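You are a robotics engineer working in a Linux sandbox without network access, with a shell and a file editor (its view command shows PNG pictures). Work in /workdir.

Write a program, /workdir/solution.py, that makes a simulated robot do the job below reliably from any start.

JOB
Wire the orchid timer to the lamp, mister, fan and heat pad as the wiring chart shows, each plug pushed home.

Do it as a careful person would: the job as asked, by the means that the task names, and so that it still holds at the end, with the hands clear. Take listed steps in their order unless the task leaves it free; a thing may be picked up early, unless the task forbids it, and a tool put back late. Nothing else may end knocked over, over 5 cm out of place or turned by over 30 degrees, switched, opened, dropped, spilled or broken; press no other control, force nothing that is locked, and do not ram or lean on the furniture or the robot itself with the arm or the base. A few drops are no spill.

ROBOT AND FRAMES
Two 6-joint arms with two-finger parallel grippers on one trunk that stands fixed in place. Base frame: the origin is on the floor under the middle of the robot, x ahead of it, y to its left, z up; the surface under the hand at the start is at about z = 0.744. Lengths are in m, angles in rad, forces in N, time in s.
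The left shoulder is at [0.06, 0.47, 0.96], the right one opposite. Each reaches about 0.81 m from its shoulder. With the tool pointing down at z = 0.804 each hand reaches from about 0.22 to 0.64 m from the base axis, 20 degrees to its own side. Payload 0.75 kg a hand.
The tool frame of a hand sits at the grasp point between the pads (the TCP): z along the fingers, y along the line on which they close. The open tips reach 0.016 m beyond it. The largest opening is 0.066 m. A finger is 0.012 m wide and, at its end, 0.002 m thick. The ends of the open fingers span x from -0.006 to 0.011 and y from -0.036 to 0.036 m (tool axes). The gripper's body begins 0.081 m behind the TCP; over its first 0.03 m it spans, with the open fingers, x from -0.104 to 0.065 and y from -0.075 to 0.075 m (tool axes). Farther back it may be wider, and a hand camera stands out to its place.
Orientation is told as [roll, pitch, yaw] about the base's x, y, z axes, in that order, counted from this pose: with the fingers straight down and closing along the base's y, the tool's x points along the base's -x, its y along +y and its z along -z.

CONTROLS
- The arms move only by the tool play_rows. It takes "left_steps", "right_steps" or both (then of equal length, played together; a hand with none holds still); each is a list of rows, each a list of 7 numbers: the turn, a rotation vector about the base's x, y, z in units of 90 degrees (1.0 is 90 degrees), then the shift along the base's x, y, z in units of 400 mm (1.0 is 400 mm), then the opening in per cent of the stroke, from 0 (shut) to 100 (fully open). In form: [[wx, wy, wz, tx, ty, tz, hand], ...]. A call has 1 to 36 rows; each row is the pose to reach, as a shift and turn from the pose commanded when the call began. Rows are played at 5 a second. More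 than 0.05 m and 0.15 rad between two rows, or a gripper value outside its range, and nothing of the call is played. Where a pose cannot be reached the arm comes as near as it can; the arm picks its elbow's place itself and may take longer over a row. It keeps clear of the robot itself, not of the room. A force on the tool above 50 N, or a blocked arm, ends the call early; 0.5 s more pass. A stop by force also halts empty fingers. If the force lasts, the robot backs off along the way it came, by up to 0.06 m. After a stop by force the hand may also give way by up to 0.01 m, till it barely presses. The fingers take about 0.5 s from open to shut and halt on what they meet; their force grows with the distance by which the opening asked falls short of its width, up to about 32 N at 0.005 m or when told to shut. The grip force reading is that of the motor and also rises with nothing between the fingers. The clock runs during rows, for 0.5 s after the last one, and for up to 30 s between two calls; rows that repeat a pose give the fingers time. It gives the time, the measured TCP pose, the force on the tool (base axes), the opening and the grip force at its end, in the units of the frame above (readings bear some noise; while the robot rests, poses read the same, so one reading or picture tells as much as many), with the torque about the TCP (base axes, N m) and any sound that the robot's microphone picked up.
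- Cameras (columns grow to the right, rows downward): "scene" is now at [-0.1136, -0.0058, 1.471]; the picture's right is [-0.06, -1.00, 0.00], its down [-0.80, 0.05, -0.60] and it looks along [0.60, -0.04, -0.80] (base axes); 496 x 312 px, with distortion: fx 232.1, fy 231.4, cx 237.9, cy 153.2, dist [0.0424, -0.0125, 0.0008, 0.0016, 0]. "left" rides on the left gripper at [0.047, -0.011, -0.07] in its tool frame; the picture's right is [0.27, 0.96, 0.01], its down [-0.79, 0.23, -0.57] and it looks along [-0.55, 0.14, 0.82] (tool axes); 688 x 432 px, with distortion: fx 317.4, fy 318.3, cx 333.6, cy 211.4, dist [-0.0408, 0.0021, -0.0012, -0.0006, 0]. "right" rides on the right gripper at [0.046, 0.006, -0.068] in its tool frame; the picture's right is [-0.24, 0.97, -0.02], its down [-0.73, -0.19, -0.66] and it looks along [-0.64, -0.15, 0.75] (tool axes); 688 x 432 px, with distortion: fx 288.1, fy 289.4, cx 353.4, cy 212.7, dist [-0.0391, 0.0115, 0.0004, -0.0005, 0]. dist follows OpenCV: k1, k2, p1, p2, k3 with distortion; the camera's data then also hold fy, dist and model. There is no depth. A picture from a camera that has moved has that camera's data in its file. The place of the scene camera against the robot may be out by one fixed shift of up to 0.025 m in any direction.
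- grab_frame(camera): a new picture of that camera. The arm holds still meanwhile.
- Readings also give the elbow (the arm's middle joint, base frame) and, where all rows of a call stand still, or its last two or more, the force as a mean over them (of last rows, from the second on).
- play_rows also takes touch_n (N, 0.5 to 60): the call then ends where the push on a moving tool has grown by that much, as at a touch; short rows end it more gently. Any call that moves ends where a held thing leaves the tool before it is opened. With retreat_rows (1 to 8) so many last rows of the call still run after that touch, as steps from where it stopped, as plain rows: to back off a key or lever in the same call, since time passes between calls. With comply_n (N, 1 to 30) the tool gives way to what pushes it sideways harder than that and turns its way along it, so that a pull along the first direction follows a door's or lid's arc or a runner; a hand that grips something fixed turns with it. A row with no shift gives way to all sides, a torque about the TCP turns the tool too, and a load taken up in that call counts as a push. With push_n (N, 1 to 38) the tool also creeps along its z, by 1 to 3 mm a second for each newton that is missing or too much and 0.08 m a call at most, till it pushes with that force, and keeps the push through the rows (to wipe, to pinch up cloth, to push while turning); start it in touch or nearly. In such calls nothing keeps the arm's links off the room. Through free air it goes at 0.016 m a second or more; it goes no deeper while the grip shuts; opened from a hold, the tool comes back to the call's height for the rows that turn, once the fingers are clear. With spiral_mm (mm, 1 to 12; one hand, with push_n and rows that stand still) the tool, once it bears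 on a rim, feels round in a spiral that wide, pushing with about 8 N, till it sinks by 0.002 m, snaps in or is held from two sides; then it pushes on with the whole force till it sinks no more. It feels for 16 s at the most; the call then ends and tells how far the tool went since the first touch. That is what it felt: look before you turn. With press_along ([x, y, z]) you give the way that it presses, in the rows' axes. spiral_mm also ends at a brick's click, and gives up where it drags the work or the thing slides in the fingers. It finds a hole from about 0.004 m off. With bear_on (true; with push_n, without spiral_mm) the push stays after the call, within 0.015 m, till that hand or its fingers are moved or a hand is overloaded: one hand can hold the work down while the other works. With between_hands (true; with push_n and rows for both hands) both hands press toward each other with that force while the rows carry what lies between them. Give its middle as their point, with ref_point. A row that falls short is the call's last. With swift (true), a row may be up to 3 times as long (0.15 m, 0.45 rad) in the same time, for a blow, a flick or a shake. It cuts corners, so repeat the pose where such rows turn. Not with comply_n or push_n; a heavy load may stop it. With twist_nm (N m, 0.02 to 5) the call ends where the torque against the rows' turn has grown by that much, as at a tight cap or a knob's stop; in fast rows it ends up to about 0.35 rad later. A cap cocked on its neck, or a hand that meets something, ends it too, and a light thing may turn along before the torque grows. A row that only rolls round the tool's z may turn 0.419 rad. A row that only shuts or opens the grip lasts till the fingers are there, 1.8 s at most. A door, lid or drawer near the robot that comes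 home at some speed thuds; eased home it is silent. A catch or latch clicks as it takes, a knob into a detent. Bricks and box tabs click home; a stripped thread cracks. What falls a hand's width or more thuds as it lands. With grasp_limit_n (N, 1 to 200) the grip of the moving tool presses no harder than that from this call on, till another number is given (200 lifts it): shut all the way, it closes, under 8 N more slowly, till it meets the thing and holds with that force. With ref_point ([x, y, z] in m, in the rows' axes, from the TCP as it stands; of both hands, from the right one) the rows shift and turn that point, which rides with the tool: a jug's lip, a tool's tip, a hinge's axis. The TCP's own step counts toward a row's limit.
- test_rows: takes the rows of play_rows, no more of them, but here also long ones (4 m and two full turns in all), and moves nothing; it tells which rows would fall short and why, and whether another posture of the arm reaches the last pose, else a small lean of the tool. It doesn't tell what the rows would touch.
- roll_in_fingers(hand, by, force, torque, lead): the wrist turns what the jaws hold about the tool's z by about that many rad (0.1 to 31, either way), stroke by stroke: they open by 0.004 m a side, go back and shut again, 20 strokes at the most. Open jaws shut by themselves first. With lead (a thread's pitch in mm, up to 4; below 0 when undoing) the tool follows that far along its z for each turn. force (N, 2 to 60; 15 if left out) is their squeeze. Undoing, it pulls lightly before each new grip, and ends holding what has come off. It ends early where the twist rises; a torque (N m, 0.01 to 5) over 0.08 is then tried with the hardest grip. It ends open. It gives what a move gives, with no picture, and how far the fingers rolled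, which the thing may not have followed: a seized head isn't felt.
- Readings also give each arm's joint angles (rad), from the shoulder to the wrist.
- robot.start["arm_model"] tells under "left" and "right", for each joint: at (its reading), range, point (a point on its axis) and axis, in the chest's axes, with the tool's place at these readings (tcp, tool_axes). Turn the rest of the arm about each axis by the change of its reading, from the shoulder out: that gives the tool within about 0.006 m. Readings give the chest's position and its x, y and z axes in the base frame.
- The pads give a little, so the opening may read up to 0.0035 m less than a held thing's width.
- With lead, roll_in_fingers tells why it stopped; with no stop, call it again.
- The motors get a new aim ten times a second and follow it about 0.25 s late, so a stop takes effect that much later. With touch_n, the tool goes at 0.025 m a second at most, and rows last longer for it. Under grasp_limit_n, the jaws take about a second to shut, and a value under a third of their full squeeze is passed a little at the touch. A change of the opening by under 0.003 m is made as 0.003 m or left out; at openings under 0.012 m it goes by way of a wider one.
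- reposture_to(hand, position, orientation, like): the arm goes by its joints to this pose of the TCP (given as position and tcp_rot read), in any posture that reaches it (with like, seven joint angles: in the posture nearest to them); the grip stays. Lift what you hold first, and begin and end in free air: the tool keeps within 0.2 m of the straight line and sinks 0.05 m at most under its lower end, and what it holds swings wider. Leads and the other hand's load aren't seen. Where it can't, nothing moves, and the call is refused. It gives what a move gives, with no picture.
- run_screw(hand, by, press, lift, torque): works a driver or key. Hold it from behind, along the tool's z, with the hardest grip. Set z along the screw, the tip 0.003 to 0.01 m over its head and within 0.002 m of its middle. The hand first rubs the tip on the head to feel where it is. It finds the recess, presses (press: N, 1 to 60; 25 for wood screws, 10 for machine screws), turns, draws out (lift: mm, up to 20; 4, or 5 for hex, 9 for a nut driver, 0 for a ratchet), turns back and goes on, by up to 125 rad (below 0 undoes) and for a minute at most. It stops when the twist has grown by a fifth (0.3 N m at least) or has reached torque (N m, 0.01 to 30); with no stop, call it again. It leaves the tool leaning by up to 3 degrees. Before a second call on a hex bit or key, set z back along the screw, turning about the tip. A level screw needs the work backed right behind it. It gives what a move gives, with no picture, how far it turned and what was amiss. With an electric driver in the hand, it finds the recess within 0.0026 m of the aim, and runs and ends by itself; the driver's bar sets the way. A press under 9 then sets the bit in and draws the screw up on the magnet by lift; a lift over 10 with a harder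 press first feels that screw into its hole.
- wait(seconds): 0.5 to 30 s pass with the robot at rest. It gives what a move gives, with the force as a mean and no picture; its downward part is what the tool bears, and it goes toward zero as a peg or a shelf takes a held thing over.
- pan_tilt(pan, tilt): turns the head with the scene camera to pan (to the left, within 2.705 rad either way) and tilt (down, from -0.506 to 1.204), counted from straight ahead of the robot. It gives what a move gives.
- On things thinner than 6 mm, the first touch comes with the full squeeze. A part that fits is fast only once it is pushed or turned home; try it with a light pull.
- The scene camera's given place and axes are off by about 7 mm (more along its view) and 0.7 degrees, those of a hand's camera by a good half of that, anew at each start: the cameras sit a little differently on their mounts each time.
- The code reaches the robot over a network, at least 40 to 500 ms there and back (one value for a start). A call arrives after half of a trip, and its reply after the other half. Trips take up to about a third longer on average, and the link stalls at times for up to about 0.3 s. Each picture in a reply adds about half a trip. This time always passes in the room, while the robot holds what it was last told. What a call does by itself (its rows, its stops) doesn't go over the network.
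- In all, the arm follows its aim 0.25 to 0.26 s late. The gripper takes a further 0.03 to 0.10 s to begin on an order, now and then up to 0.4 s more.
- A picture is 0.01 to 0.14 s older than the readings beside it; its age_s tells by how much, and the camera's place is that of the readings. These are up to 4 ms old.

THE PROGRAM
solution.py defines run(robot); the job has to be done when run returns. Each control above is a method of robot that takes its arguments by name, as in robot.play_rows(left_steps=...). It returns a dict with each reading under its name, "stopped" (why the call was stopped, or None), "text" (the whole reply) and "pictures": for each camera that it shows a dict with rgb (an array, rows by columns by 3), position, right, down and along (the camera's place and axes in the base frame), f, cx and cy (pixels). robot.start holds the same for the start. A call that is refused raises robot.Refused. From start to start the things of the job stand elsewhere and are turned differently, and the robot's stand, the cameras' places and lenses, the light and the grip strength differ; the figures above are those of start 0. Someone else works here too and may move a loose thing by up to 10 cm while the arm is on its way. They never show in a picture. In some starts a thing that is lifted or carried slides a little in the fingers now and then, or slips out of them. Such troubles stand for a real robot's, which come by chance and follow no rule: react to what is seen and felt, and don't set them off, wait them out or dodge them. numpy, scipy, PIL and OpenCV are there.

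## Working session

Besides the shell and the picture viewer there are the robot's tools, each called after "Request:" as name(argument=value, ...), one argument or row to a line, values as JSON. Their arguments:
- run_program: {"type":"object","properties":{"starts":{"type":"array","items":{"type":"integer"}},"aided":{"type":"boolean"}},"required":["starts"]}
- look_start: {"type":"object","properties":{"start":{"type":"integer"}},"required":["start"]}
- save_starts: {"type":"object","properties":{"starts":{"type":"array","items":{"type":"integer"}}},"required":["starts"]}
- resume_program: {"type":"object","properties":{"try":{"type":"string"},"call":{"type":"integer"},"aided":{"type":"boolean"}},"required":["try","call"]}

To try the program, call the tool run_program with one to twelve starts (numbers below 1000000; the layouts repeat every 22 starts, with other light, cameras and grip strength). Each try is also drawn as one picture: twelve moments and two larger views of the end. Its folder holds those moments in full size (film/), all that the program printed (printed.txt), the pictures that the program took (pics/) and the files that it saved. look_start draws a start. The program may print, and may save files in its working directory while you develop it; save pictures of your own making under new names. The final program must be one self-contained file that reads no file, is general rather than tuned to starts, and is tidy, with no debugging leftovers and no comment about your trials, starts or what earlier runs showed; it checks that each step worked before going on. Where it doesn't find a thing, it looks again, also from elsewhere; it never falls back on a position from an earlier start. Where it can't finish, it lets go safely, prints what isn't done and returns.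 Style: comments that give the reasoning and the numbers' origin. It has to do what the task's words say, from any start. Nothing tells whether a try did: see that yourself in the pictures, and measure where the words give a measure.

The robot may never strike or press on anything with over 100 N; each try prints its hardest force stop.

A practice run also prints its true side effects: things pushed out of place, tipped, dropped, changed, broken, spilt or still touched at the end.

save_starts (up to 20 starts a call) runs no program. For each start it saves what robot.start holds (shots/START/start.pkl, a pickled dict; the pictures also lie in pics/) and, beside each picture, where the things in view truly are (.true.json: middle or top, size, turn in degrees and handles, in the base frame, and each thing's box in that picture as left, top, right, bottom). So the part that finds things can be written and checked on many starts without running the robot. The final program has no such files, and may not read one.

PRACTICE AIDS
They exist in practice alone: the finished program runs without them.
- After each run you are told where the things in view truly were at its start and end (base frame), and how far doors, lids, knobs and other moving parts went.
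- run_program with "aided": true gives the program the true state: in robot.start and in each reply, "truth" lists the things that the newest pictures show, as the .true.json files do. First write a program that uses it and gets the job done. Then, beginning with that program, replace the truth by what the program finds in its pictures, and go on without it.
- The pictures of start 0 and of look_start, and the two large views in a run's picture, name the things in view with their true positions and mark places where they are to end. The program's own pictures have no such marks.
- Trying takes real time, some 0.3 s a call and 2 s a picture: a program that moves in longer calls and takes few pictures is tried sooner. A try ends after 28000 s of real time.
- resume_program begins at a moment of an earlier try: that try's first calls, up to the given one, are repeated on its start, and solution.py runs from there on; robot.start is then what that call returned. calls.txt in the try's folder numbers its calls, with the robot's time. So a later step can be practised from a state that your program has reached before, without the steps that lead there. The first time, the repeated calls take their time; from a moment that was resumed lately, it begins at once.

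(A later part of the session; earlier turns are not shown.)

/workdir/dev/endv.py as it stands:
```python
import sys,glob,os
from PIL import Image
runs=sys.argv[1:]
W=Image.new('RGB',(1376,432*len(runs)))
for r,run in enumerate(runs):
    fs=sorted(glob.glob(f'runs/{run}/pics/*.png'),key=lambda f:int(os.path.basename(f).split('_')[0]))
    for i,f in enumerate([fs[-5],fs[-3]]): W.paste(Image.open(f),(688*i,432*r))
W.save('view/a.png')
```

View /workdir/view/a.png

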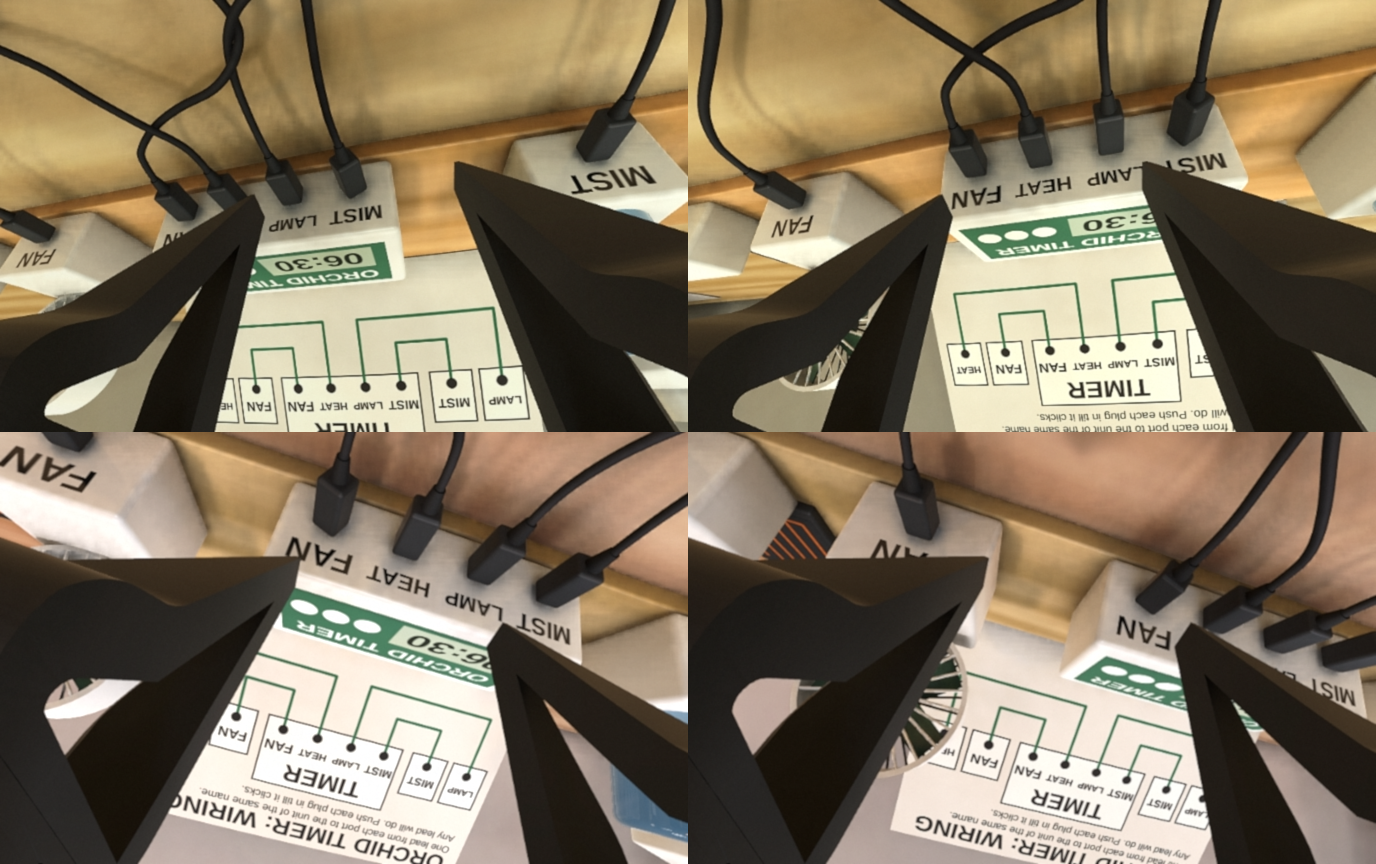

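Request:
run_program(
  starts=[118,119,120,121,122],
)

```text
start 118: the program ran to its end; ended at 744 s after 377 calls; force stops 0; side effects: none; picture: runs/045_start118/film.png
truly, at the start (base frame, m): black lead middle [0.363, 0.348, 0.738]; barrel plug middle [0.488, 0.296, 0.742], turned 34.0 degrees; barrel plug middle [0.338, 0.207, 0.742], turned 20.0 degrees; black lead middle [0.337, 0.037, 0.738]; barrel plug middle [0.378, 0.14, 0.742], turned 140.0 degrees; barrel plug middle [0.457, 0.089, 0.742], turned 99.0 degrees; black lead middle [0.31, -0.053, 0.739]; barrel plug middle [0.398, 0.038, 0.742], turned 116.0 degrees; barrel plug middle [0.443, -0.085, 0.742], turned 91.0 degrees; black lead middle [0.271, -0.196, 0.738]; barrel plug middle [0.383, -0.191, 0.742], turned 80.0 degrees; barrel plug middle [0.382, -0.261, 0.742], turned 73.0 degrees
truly, at the end (base frame, m): black lead middle [0.442, 0.188, 0.756]; barrel plug middle [0.529, 0.337, 0.769], turned 90.0 degrees; barrel plug middle [0.523, 0.036, 0.769], turned 88.0 degrees; black lead middle [0.413, 0.132, 0.748]; barrel plug middle [0.524, 0.202, 0.769], turned 90.0 degrees; barrel plug middle [0.524, 0.073, 0.769], turned 89.0 degrees; black lead middle [0.411, -0.105, 0.75]; barrel plug middle [0.524, -0.039, 0.769], turned 90.0 degrees; barrel plug middle [0.522, -0.168, 0.769], turned 89.0 degrees; black lead middle [0.438, -0.151, 0.757]; barrel plug middle [0.524, -0.002, 0.77], turned 91.0 degrees; barrel plug middle [0.523, -0.303, 0.77], turned 89.0 degrees; perch middle [0.364, 0.541, 0.753], turned -56.0 degrees; perch middle [0.393, 0.498, 0.753], turned -56.0 degrees; perch middle [0.335, 0.584, 0.753], turned -56.0 degrees; perch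 block middle [0.36, 0.57, 0.745], turned -56.0 degrees
All eight plugs are home, as the chart shows.

start 119: the program ran to its end; ended at 1029 s after 475 calls; force stops 0; side effects: none; picture: runs/045_start119/film.png
truly, at the start (base frame, m): black lead middle [0.258, 0.297, 0.741]; barrel plug middle [0.336, 0.312, 0.741], turned 77.0 degrees; barrel plug middle [0.387, 0.34, 0.743], turned 96.0 degrees; black lead middle [0.254, 0.089, 0.737]; barrel plug middle [0.354, 0.081, 0.741], turned 37.0 degrees; barrel plug middle [0.351, -0.015, 0.741], turned 61.0 degrees; black lead middle [0.304, -0.102, 0.737]; barrel plug middle [0.404, -0.03, 0.741], turned 107.0 degrees; barrel plug middle [0.427, -0.106, 0.741], turned 107.0 degrees; black lead middle [0.411, -0.357, 0.737]; barrel plug middle [0.38, -0.249, 0.741], turned -168.0 degrees; barrel plug middle [0.429, -0.236, 0.741], turned -157.0 degrees; wiring chart middle [0.722, 0.071, 0.861], turned -81.0 degrees
truly, at the end (base frame, m): black lead middle [0.341, 0.185, 0.757]; barrel plug middle [0.404, 0.347, 0.769], turned 99.0 degrees; barrel plug middle [0.446, 0.05, 0.769], turned 99.0 degrees; black lead middle [0.32, 0.134, 0.749]; barrel plug middle [0.423, 0.214, 0.769], turned 98.0 degrees; barrel plug middle [0.44, 0.088, 0.769], turned 99.0 degrees; black lead middle [0.356, -0.107, 0.748]; barrel plug middle [0.458, -0.027, 0.769], turned 98.0 degrees; barrel plug middle [0.477, -0.152, 0.769], turned 98.0 degrees; black lead middle [0.39, -0.148, 0.755]; barrel plug middle [0.452, 0.012, 0.769], turned 98.0 degrees; barrel plug middle [0.498, -0.285, 0.769], turned 98.0 degrees; perch middle [0.3, 0.477, 0.753], turned -82.0 degrees; perch middle [0.292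, 0.53, 0.753], turned -82.0 degrees; perch middle [0.285, 0.583, 0.753], turned -82.0 degrees; perch block middle [0.302, 0.559, 0.744], turned -82.0 degrees
All eight plugs are home, as the chart shows.

start 120: the program ran to its end; ended at 911 s after 427 calls; force stops 0; side effects: none; picture: runs/045_start120/film.png
truly, at the start (base frame, m): black lead middle [0.333, 0.331, 0.743]; barrel plug middle [0.464, 0.325, 0.747], turned 71.0 degrees; barrel plug middle [0.39, 0.216, 0.747], turned 26.0 degrees; black lead middle [0.311, 0.074, 0.743]; barrel plug middle [0.371, 0.15, 0.747], turned 86.0 degrees; barrel plug middle [0.463, 0.056, 0.747], turned 98.0 degrees; black lead middle [0.302, -0.114, 0.743]; barrel plug middle [0.387, -0.043, 0.747], turned 92.0 degrees; barrel plug middle [0.418, -0.08, 0.747], turned 127.0 degrees; black lead middle [0.305, -0.235, 0.744]; barrel plug middle [0.397, -0.249, 0.747], turned 36.0 degrees; barrel plug middle [0.38, -0.363, 0.747], turned 40.0 degrees; perch middle [0.369, 0.485, 0.761], turned -141.0 degrees; ant moat middle [0.526, 0.429, 0.749], turned 138.0 degrees; perch middle [0.414, 0.521, 0.761], turned -141.0 degrees; perch block middle [0.445, 0.528, 0.752], turned -141.0 degrees
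truly, at the end (base frame, m): black lead middle [0.441, 0.139, 0.762]; barrel plug middle [0.55, 0.276, 0.775], turned 81.0 degrees; barrel plug middle [0.501, -0.021, 0.775], turned 82.0 degrees; black lead middle [0.406, 0.099, 0.755]; barrel plug middle [0.526, 0.143, 0.775], turned 82.0 degrees; barrel plug middle [0.508, 0.017, 0.775], turned 81.0 degrees; black lead middle [0.368, -0.147, 0.755]; barrel plug middle [0.489, -0.096, 0.775], turned 81.0 degrees; barrel plug middle [0.47, -0.222, 0.775], turned 81.0 degrees; black lead middle [0.392, -0.19, 0.763]; barrel plug middle [0.496, -0.058, 0.775], turned 81.0 degrees; barrel plug middle [0.451, -0.356, 0.775], turned 80.0 degrees; perch middle [0.369, 0.485, 0.761], turned -141.0 degrees; perch middle [0.414, 0.521, 0.761], turned -141.0 degrees; perch block middle [0.445, 0.528, 0.752], turned -141.0 degrees; perch middle [0.458, 0.558, 0.761], turned -141.0 degrees
All eight plugs are home, as the chart shows.

start 121: the program ran to its end; ended at 745 s after 442 calls; force stops 0; side effects: none; picture: runs/045_start121/film.png
truly, at the start (base frame, m): black lead middle [0.286, 0.277, 0.741]; barrel plug middle [0.42, 0.297, 0.745], turned 74.0 degrees; barrel plug middle [0.364, 0.174, 0.745], turned 65.0 degrees; black lead middle [0.335, 0.085, 0.741]; barrel plug middle [0.457, 0.154, 0.745], turned 107.0 degrees; barrel plug middle [0.438, 0.056, 0.745], turned 109.0 degrees; black lead middle [0.258, -0.035, 0.741]; barrel plug middle [0.371, -0.007, 0.745], turned 81.0 degrees; barrel plug middle [0.374, -0.083, 0.745], turned 90.0 degrees; black lead middle [0.346, -0.311, 0.741]; barrel plug middle [0.338, -0.185, 0.745], turned -171.0 degrees; barrel plug middle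 [0.454, -0.239, 0.745], turned 141.0 degrees; perch middle [0.281, 0.468, 0.756], turned -128.0 degrees; wiring chart middle [0.794, -0.038, 0.872], turned -92.0 degrees
truly, at the end (base frame, m): black lead middle [0.436, 0.183, 0.76]; barrel plug middle [0.523, 0.336, 0.772], turned 91.0 degrees; barrel plug middle [0.521, 0.035, 0.772], turned 89.0 degrees; black lead middle [0.408, 0.135, 0.753]; barrel plug middle [0.52, 0.201, 0.773], turned 91.0 degrees; barrel plug middle [0.521, 0.072, 0.772], turned 90.0 degrees; black lead middle [0.408, -0.106, 0.753]; barrel plug middle [0.521, -0.04, 0.772], turned 90.0 degrees; barrel plug middle [0.52, -0.169, 0.773], turned 90.0 degrees; black lead middle [0.439, -0.152, 0.753]; barrel plug middle [0.521, -0.002, 0.772], turned 90.0 degrees; barrel plug middle [0.524, -0.304, 0.772], turned 89.0 degrees; perch middle [0.281, 0.468, 0.756], turned -128.0 degrees; perch middle [0.313, 0.509, 0.756], turned -128.0 degrees; perch middle [0.345, 0.55, 0.756], turned -128.0 degrees; perch block middle [0.339, 0.521, 0.748], turned -128.0 degrees
All eight plugs are home, as the chart shows.

start 122: the program ran to its end; ended at 894 s after 432 calls; force stops 0; side effects: none; picture: runs/045_start122/film.png
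truly, at the start (base frame, m): black lead middle [0.276, 0.265, 0.74]; barrel plug middle [0.378, 0.323, 0.744], turned 92.0 degrees; barrel plug middle [0.398, 0.256, 0.744], turned 116.0 degrees; black lead middle [0.311, 0.008, 0.74]; barrel plug middle [0.385, 0.106, 0.744], turned 124.0 degrees; barrel plug middle [0.43, 0.04, 0.744], turned 124.0 degrees; black lead middle [0.311, -0.034, 0.741]; barrel plug middle [0.441, -0.021, 0.744], turned 94.0 degrees; barrel plug middle [0.411, -0.068, 0.744], turned 84.0 degrees; black lead middle [0.288, -0.28, 0.74]; barrel plug middle [0.4, -0.263, 0.744], turned 116.0 degrees; barrel plug middle [0.398, -0.325, 0.744], turned 83.0 degrees; perch middle [0.28, 0.453, 0.756], turned -79.0 degrees; ant moat middle [0.399, 0.449, 0.746], turned 138.0 degrees
truly, at the end (base frame, m): black lead middle [0.39, 0.163, 0.758]; barrel plug middle [0.452, 0.326, 0.771], turned 100.0 degrees; barrel plug middle [0.498, 0.028, 0.771], turned 99.0 degrees; black lead middle [0.369, 0.109, 0.751]; barrel plug middle [0.47, 0.192, 0.771], turned 100.0 degrees; barrel plug middle [0.49, 0.066, 0.771], turned 99.0 degrees; black lead middle [0.409, -0.131, 0.752]; barrel plug middle [0.51, -0.047, 0.772], turned 99.0 degrees; barrel plug middle [0.529, -0.173, 0.772], turned 98.0 degrees; black lead middle [0.444, -0.17, 0.76]; barrel plug middle [0.503, -0.01, 0.772], turned 100.0 degrees; barrel plug middle [0.553, -0.306, 0.772], turned 99.0 degrees; perch middle [0.28, 0.453, 0.756], turned -79.0 degrees; perch middle [0.27, 0.507, 0.756], turned -79.0 degrees; perch middle [0.259, 0.56, 0.756], turned -79.0 degrees; perch block middle [0.278, 0.537, 0.747], turned -79.0 degrees
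All eight plugs are home, as the chart shows.
```

Request:
run_program(
  starts=[123,124,125,127,131],
)

```text
start 123: the program ran to its end; ended at 753 s after 426 calls; force stops 0; side effects: none; picture: runs/046_start123/film.png
truly, at the start (base frame, m): black lead middle [0.362, 0.169, 0.752]; barrel plug middle [0.411, 0.301, 0.754], turned 153.0 degrees; barrel plug middle [0.434, 0.227, 0.754], turned 171.0 degrees; black lead middle [0.367, 0.156, 0.75]; barrel plug middle [0.455, 0.096, 0.754], turned 40.0 degrees; barrel plug middle [0.452, 0.065, 0.754], turned 49.0 degrees; black lead middle [0.359, -0.091, 0.75]; barrel plug middle [0.479, -0.094, 0.754], turned 72.0 degrees; barrel plug middle [0.453, -0.179, 0.754], turned 64.0 degrees; black lead middle [0.276, -0.169, 0.75]; barrel plug middle [0.396, -0.227, 0.754], turned 23.0 degrees; barrel plug middle [0.292, -0.293, 0.754], turned 42.0 degrees; perch middle [0.352, 0.467, 0.767], turned -125.0 degrees; ant moat middle [0.562, 0.402, 0.756], turned 88.0 degrees; perch middle [0.385, 0.513, 0.767], turned -125.0 degrees
truly, at the end (base frame, m): black lead middle [0.439, 0.162, 0.769]; barrel plug middle [0.538, 0.306, 0.782], turned 86.0 degrees; barrel plug middle [0.511, 0.006, 0.782], turned 85.0 degrees; black lead middle [0.407, 0.117, 0.761]; barrel plug middle [0.525, 0.172, 0.782], turned 86.0 degrees; barrel plug middle [0.514, 0.044, 0.782], turned 86.0 degrees; black lead middle [0.388, -0.126, 0.762]; barrel plug middle [0.505, -0.069, 0.782], turned 85.0 degrees; barrel plug middle [0.496, -0.197, 0.782], turned 85.0 degrees; black lead middle [0.413, -0.177, 0.77]; barrel plug middle [0.508, -0.032, 0.782], turned 85.0 degrees; barrel plug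 middle [0.486, -0.332, 0.782], turned 85.0 degrees; perch middle [0.352, 0.467, 0.767], turned -125.0 degrees; perch middle [0.385, 0.513, 0.767], turned -125.0 degrees; perch block middle [0.413, 0.528, 0.758], turned -125.0 degrees; perch middle [0.418, 0.56, 0.767], turned -125.0 degrees
All eight plugs are home, as the chart shows.

start 124: the program ran to its end; ended at 1168 s after 558 calls; force stops 1, the hardest at 50 N; side effects: none; picture: runs/046_start124/film.png
truly, at the start (base frame, m): black lead middle [0.28, 0.232, 0.733]; barrel plug middle [0.41, 0.246, 0.737], turned 73.0 degrees; barrel plug middle [0.363, 0.135, 0.737], turned 54.0 degrees; black lead middle [0.318, -0.018, 0.736]; barrel plug middle [0.411, 0.014, 0.737], turned 92.0 degrees; barrel plug middle [0.418, 0.045, 0.738], turned 133.0 degrees; black lead middle [0.384, -0.189, 0.733]; barrel plug middle [0.477, -0.127, 0.737], turned 107.0 degrees; barrel plug middle [0.509, -0.182, 0.737], turned 118.0 degrees; black lead middle [0.379, -0.327, 0.733]; barrel plug middle [0.479, -0.255, 0.737], turned 118.0 degrees; barrel plug middle [0.474, -0.278, 0.737], turned 132.0 degrees
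truly, at the end (base frame, m): black lead middle [0.414, 0.122, 0.746]; barrel plug middle [0.484, 0.282, 0.765], turned 96.0 degrees; barrel plug middle [0.509, -0.018, 0.765], turned 94.0 degrees; black lead middle [0.388, 0.071, 0.748]; barrel plug middle [0.493, 0.147, 0.765], turned 96.0 degrees; barrel plug middle [0.505, 0.019, 0.765], turned 95.0 degrees; black lead middle [0.41, -0.158, 0.746]; barrel plug middle [0.516, -0.093, 0.765], turned 96.0 degrees; barrel plug middle [0.528, -0.221, 0.765], turned 95.0 degrees; black lead middle [0.442, -0.216, 0.753]; barrel plug middle [0.512, -0.056, 0.765], turned 98.0 degrees; barrel plug middle [0.543, -0.355, 0.765], turned 95.0 degrees; perch middle [0.364, 0.468, 0.749], turned -81.0 degrees; perch middle [0.372, 0.415, 0.749], turned -81.0 degrees; perch middle [0.356, 0.52, 0.749], turned -81.0 degrees; perch block middle [0.374, 0.496, 0.741], turned -81.0 degrees
Looking again: the right hand did not get where it was sent.
Looking again: a plug did not snap home.
All eight plugs are home, as the chart shows.

start 125: the program ran to its end; ended at 778 s after 420 calls; force stops 0; side effects: none; picture: runs/046_start125/film.png
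truly, at the start (base frame, m): black lead middle [0.338, 0.258, 0.747]; barrel plug middle [0.471, 0.276, 0.751], turned 92.0 degrees; barrel plug middle [0.406, 0.141, 0.751], turned 43.0 degrees; black lead middle [0.372, 0.133, 0.746]; barrel plug middle [0.484, 0.191, 0.751], turned 94.0 degrees; barrel plug middle [0.489, 0.111, 0.751], turned 94.0 degrees; black lead middle [0.337, -0.082, 0.746]; barrel plug middle [0.393, 0.016, 0.751], turned 139.0 degrees; barrel plug middle [0.485, -0.101, 0.751], turned 89.0 degrees; black lead middle [0.297, -0.235, 0.746]; barrel plug middle [0.409, -0.26, 0.751], turned 49.0 degrees; barrel plug middle [0.396, -0.298, 0.751], turned 84.0 degrees; perch middle [0.363, 0.401, 0.762], turned -112.0 degrees
truly, at the end (base frame, m): black lead middle [0.448, 0.177, 0.765]; barrel plug middle [0.538, 0.326, 0.779], turned 89.0 degrees; barrel plug middle [0.53, 0.026, 0.779], turned 88.0 degrees; black lead middle [0.42, 0.121, 0.759]; barrel plug middle [0.534, 0.191, 0.779], turned 89.0 degrees; barrel plug middle [0.531, 0.065, 0.779], turned 89.0 degrees; black lead middle [0.417, -0.102, 0.758]; barrel plug middle [0.529, -0.052, 0.779], turned 88.0 degrees; barrel plug middle [0.526, -0.179, 0.779], turned 89.0 degrees; black lead middle [0.44, -0.162, 0.766]; barrel plug middle [0.529, -0.013, 0.779], turned 89.0 degrees; barrel plug middle [0.524, -0.314, 0.779], turned 88.0 degrees; perch middle [0.363, 0.401, 0.762], turned -112.0 degrees; perch middle [0.383, 0.45, 0.762], turned -112.0 degrees; perch middle [0.403, 0.5, 0.762], turned -112.0 degrees; perch block middle [0.405, 0.47, 0.754], turned -112.0 degrees
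All eight plugs are home, as the chart shows.

start 127: the program ran to its end; ended at 786 s after 420 calls; force stops 0; side effects: none; picture: runs/046_start127/film.png
truly, at the start (base frame, m): black lead middle [0.289, 0.191, 0.749]; barrel plug middle [0.388, 0.212, 0.753], turned 75.0 degrees; barrel plug middle [0.418, 0.184, 0.753], turned 108.0 degrees; black lead middle [0.268, 0.098, 0.749]; barrel plug middle [0.381, 0.107, 0.753], turned 88.0 degrees; barrel plug middle [0.385, 0.082, 0.753], turned 76.0 degrees; black lead middle [0.314, -0.077, 0.749]; barrel plug middle [0.41, 0.01, 0.753], turned 122.0 degrees; barrel plug middle [0.438, -0.108, 0.753], turned 75.0 degrees; black lead middle [0.321, -0.296, 0.749]; barrel plug middle [0.419, -0.238, 0.753], turned 88.0 degrees; barrel plug middle [0.453, -0.336, 0.753], turned 84.0 degrees; perch middle [0.293, 0.413, 0.766], turned -75.0 degrees; perch middle [0.278, 0.468, 0.766], turned -75.0 degrees; ant moat middle [0.494, 0.436, 0.755], turned 48.0 degrees; wiring chart middle [0.756, 0.031, 0.879], turned -82.0 degrees
truly, at the end (base frame, m): black lead middle [0.381, 0.133, 0.768]; barrel plug middle [0.445, 0.294, 0.782], turned 100.0 degrees; barrel plug middle [0.488, -0.002, 0.781], turned 97.0 degrees; black lead middle [0.361, 0.091, 0.761]; barrel plug middle [0.464, 0.161, 0.781], turned 99.0 degrees; barrel plug middle [0.483, 0.037, 0.781], turned 99.0 degrees; black lead middle [0.398, -0.164, 0.761]; barrel plug middle [0.5, -0.081, 0.781], turned 99.0 degrees; barrel plug middle [0.519, -0.205, 0.782], turned 98.0 degrees; black lead middle [0.43, -0.203, 0.768]; barrel plug middle [0.493, -0.042, 0.781], turned 99.0 degrees; barrel plug middle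 [0.538, -0.339, 0.782], turned 98.0 degrees; perch middle [0.278, 0.468, 0.766], turned -75.0 degrees; perch middle [0.293, 0.413, 0.766], turned -75.0 degrees; perch middle [0.263, 0.524, 0.766], turned -75.0 degrees; perch block middle [0.285, 0.5, 0.757], turned -75.0 degrees
All eight plugs are home, as the chart shows.

start 131: the program ran to its end; ended at 862 s after 465 calls; force stops 0; side effects: none; picture: runs/046_start131/film.png
truly, at the start (base frame, m): black lead middle [0.261, 0.225, 0.738]; barrel plug middle [0.386, 0.186, 0.743], turned 72.0 degrees; barrel plug middle [0.287, 0.1, 0.743], turned 10.0 degrees; black lead middle [0.311, 0.075, 0.74]; barrel plug middle [0.419, 0.159, 0.743], turned 100.0 degrees; barrel plug middle [0.424, -0.028, 0.743], turned 71.0 degrees; black lead middle [0.418, -0.007, 0.738]; barrel plug middle [0.51, 0.035, 0.743], turned 40.0 degrees; barrel plug middle [0.529, -0.095, 0.743], turned 41.0 degrees; black lead middle [0.42, -0.379, 0.738]; barrel plug middle [0.411, -0.238, 0.743], turned 162.0 degrees; barrel plug middle [0.522, -0.315, 0.743], turned 161.0 degrees
truly, at the end (base frame, m): black lead middle [0.408, 0.199, 0.758]; barrel plug middle [0.476, 0.36, 0.771], turned 97.0 degrees; barrel plug middle [0.511, 0.062, 0.771], turned 96.0 degrees; black lead middle [0.393, 0.194, 0.753]; barrel plug middle [0.491, 0.227, 0.772], turned 94.0 degrees; barrel plug middle [0.506, 0.102, 0.771], turned 94.0 degrees; black lead middle [0.42, -0.108, 0.751]; barrel plug middle [0.52, -0.016, 0.771], turned 96.0 degrees; barrel plug middle [0.535, -0.141, 0.771], turned 97.0 degrees; black lead middle [0.446, -0.138, 0.758]; barrel plug middle [0.514, 0.022, 0.771], turned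 98.0 degrees; barrel plug middle [0.549, -0.275, 0.771], turned 96.0 degrees; perch middle [0.34, 0.496, 0.754], turned -71.0 degrees; perch middle [0.323, 0.545, 0.754], turned -71.0 degrees; perch middle [0.305, 0.594, 0.754], turned -71.0 degrees; perch block middle [0.327, 0.574, 0.745], turned -71.0 degrees
All eight plugs are home, as the chart shows.
```

```bash
cd /workdir && python3 dev/endv.py 046_start124 046_start131; md5sum solution.py runs/04[3-6]_start*/solution.py | cut -c1-32 | sort | uniq -c; grep -c "Looking again" runs/04[3-6]_start*/printed.txt | grep -v ":0"; grep -nE "DEV|truth|open\(|pickle|\.save|imwrite" solution.py
```

```text
     23 0a7cbedb2788d847687751148f3d1270
runs/044_start115/printed.txt:3
runs/046_start124/printed.txt:2
```

View /workdir/view/a.png

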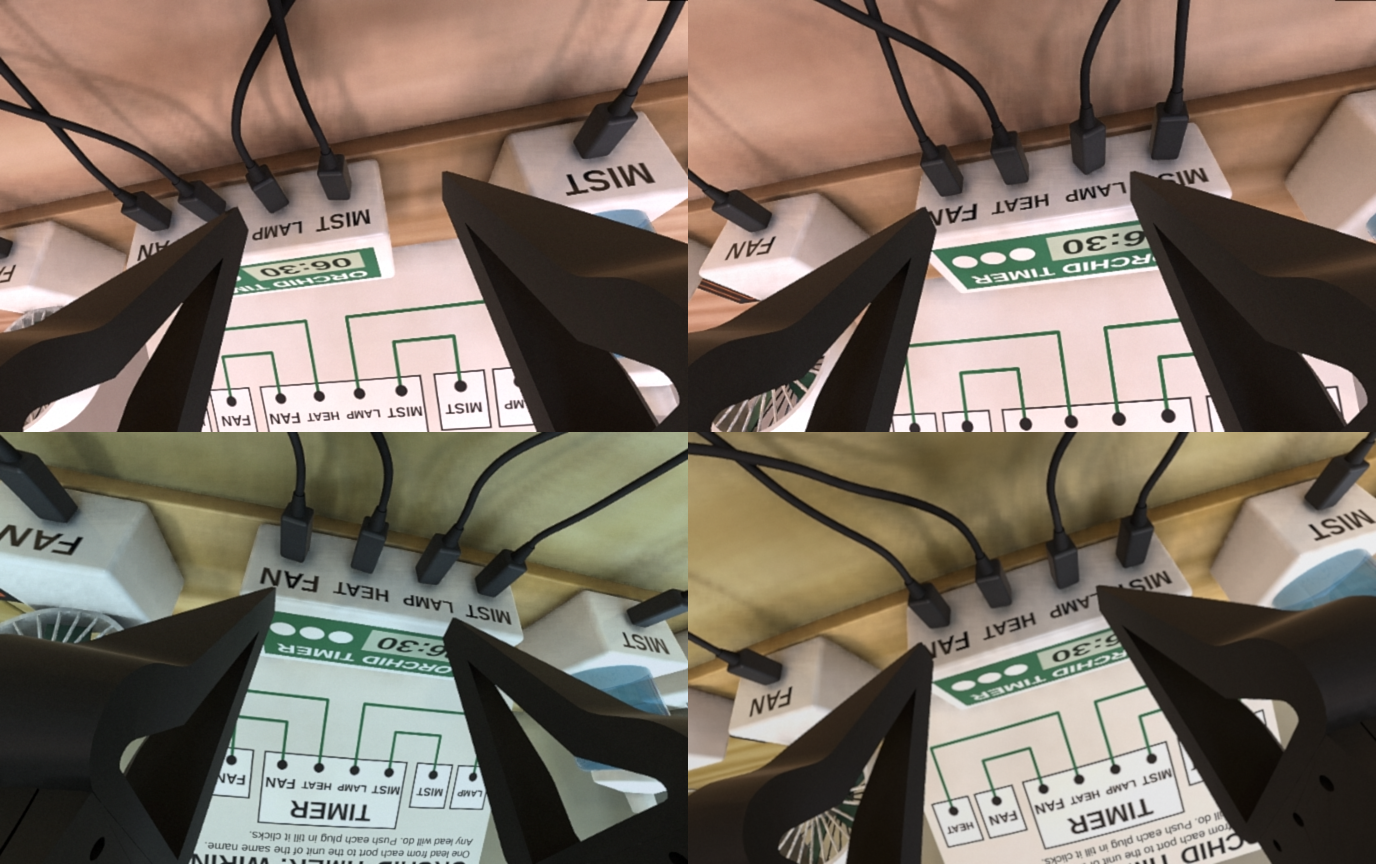

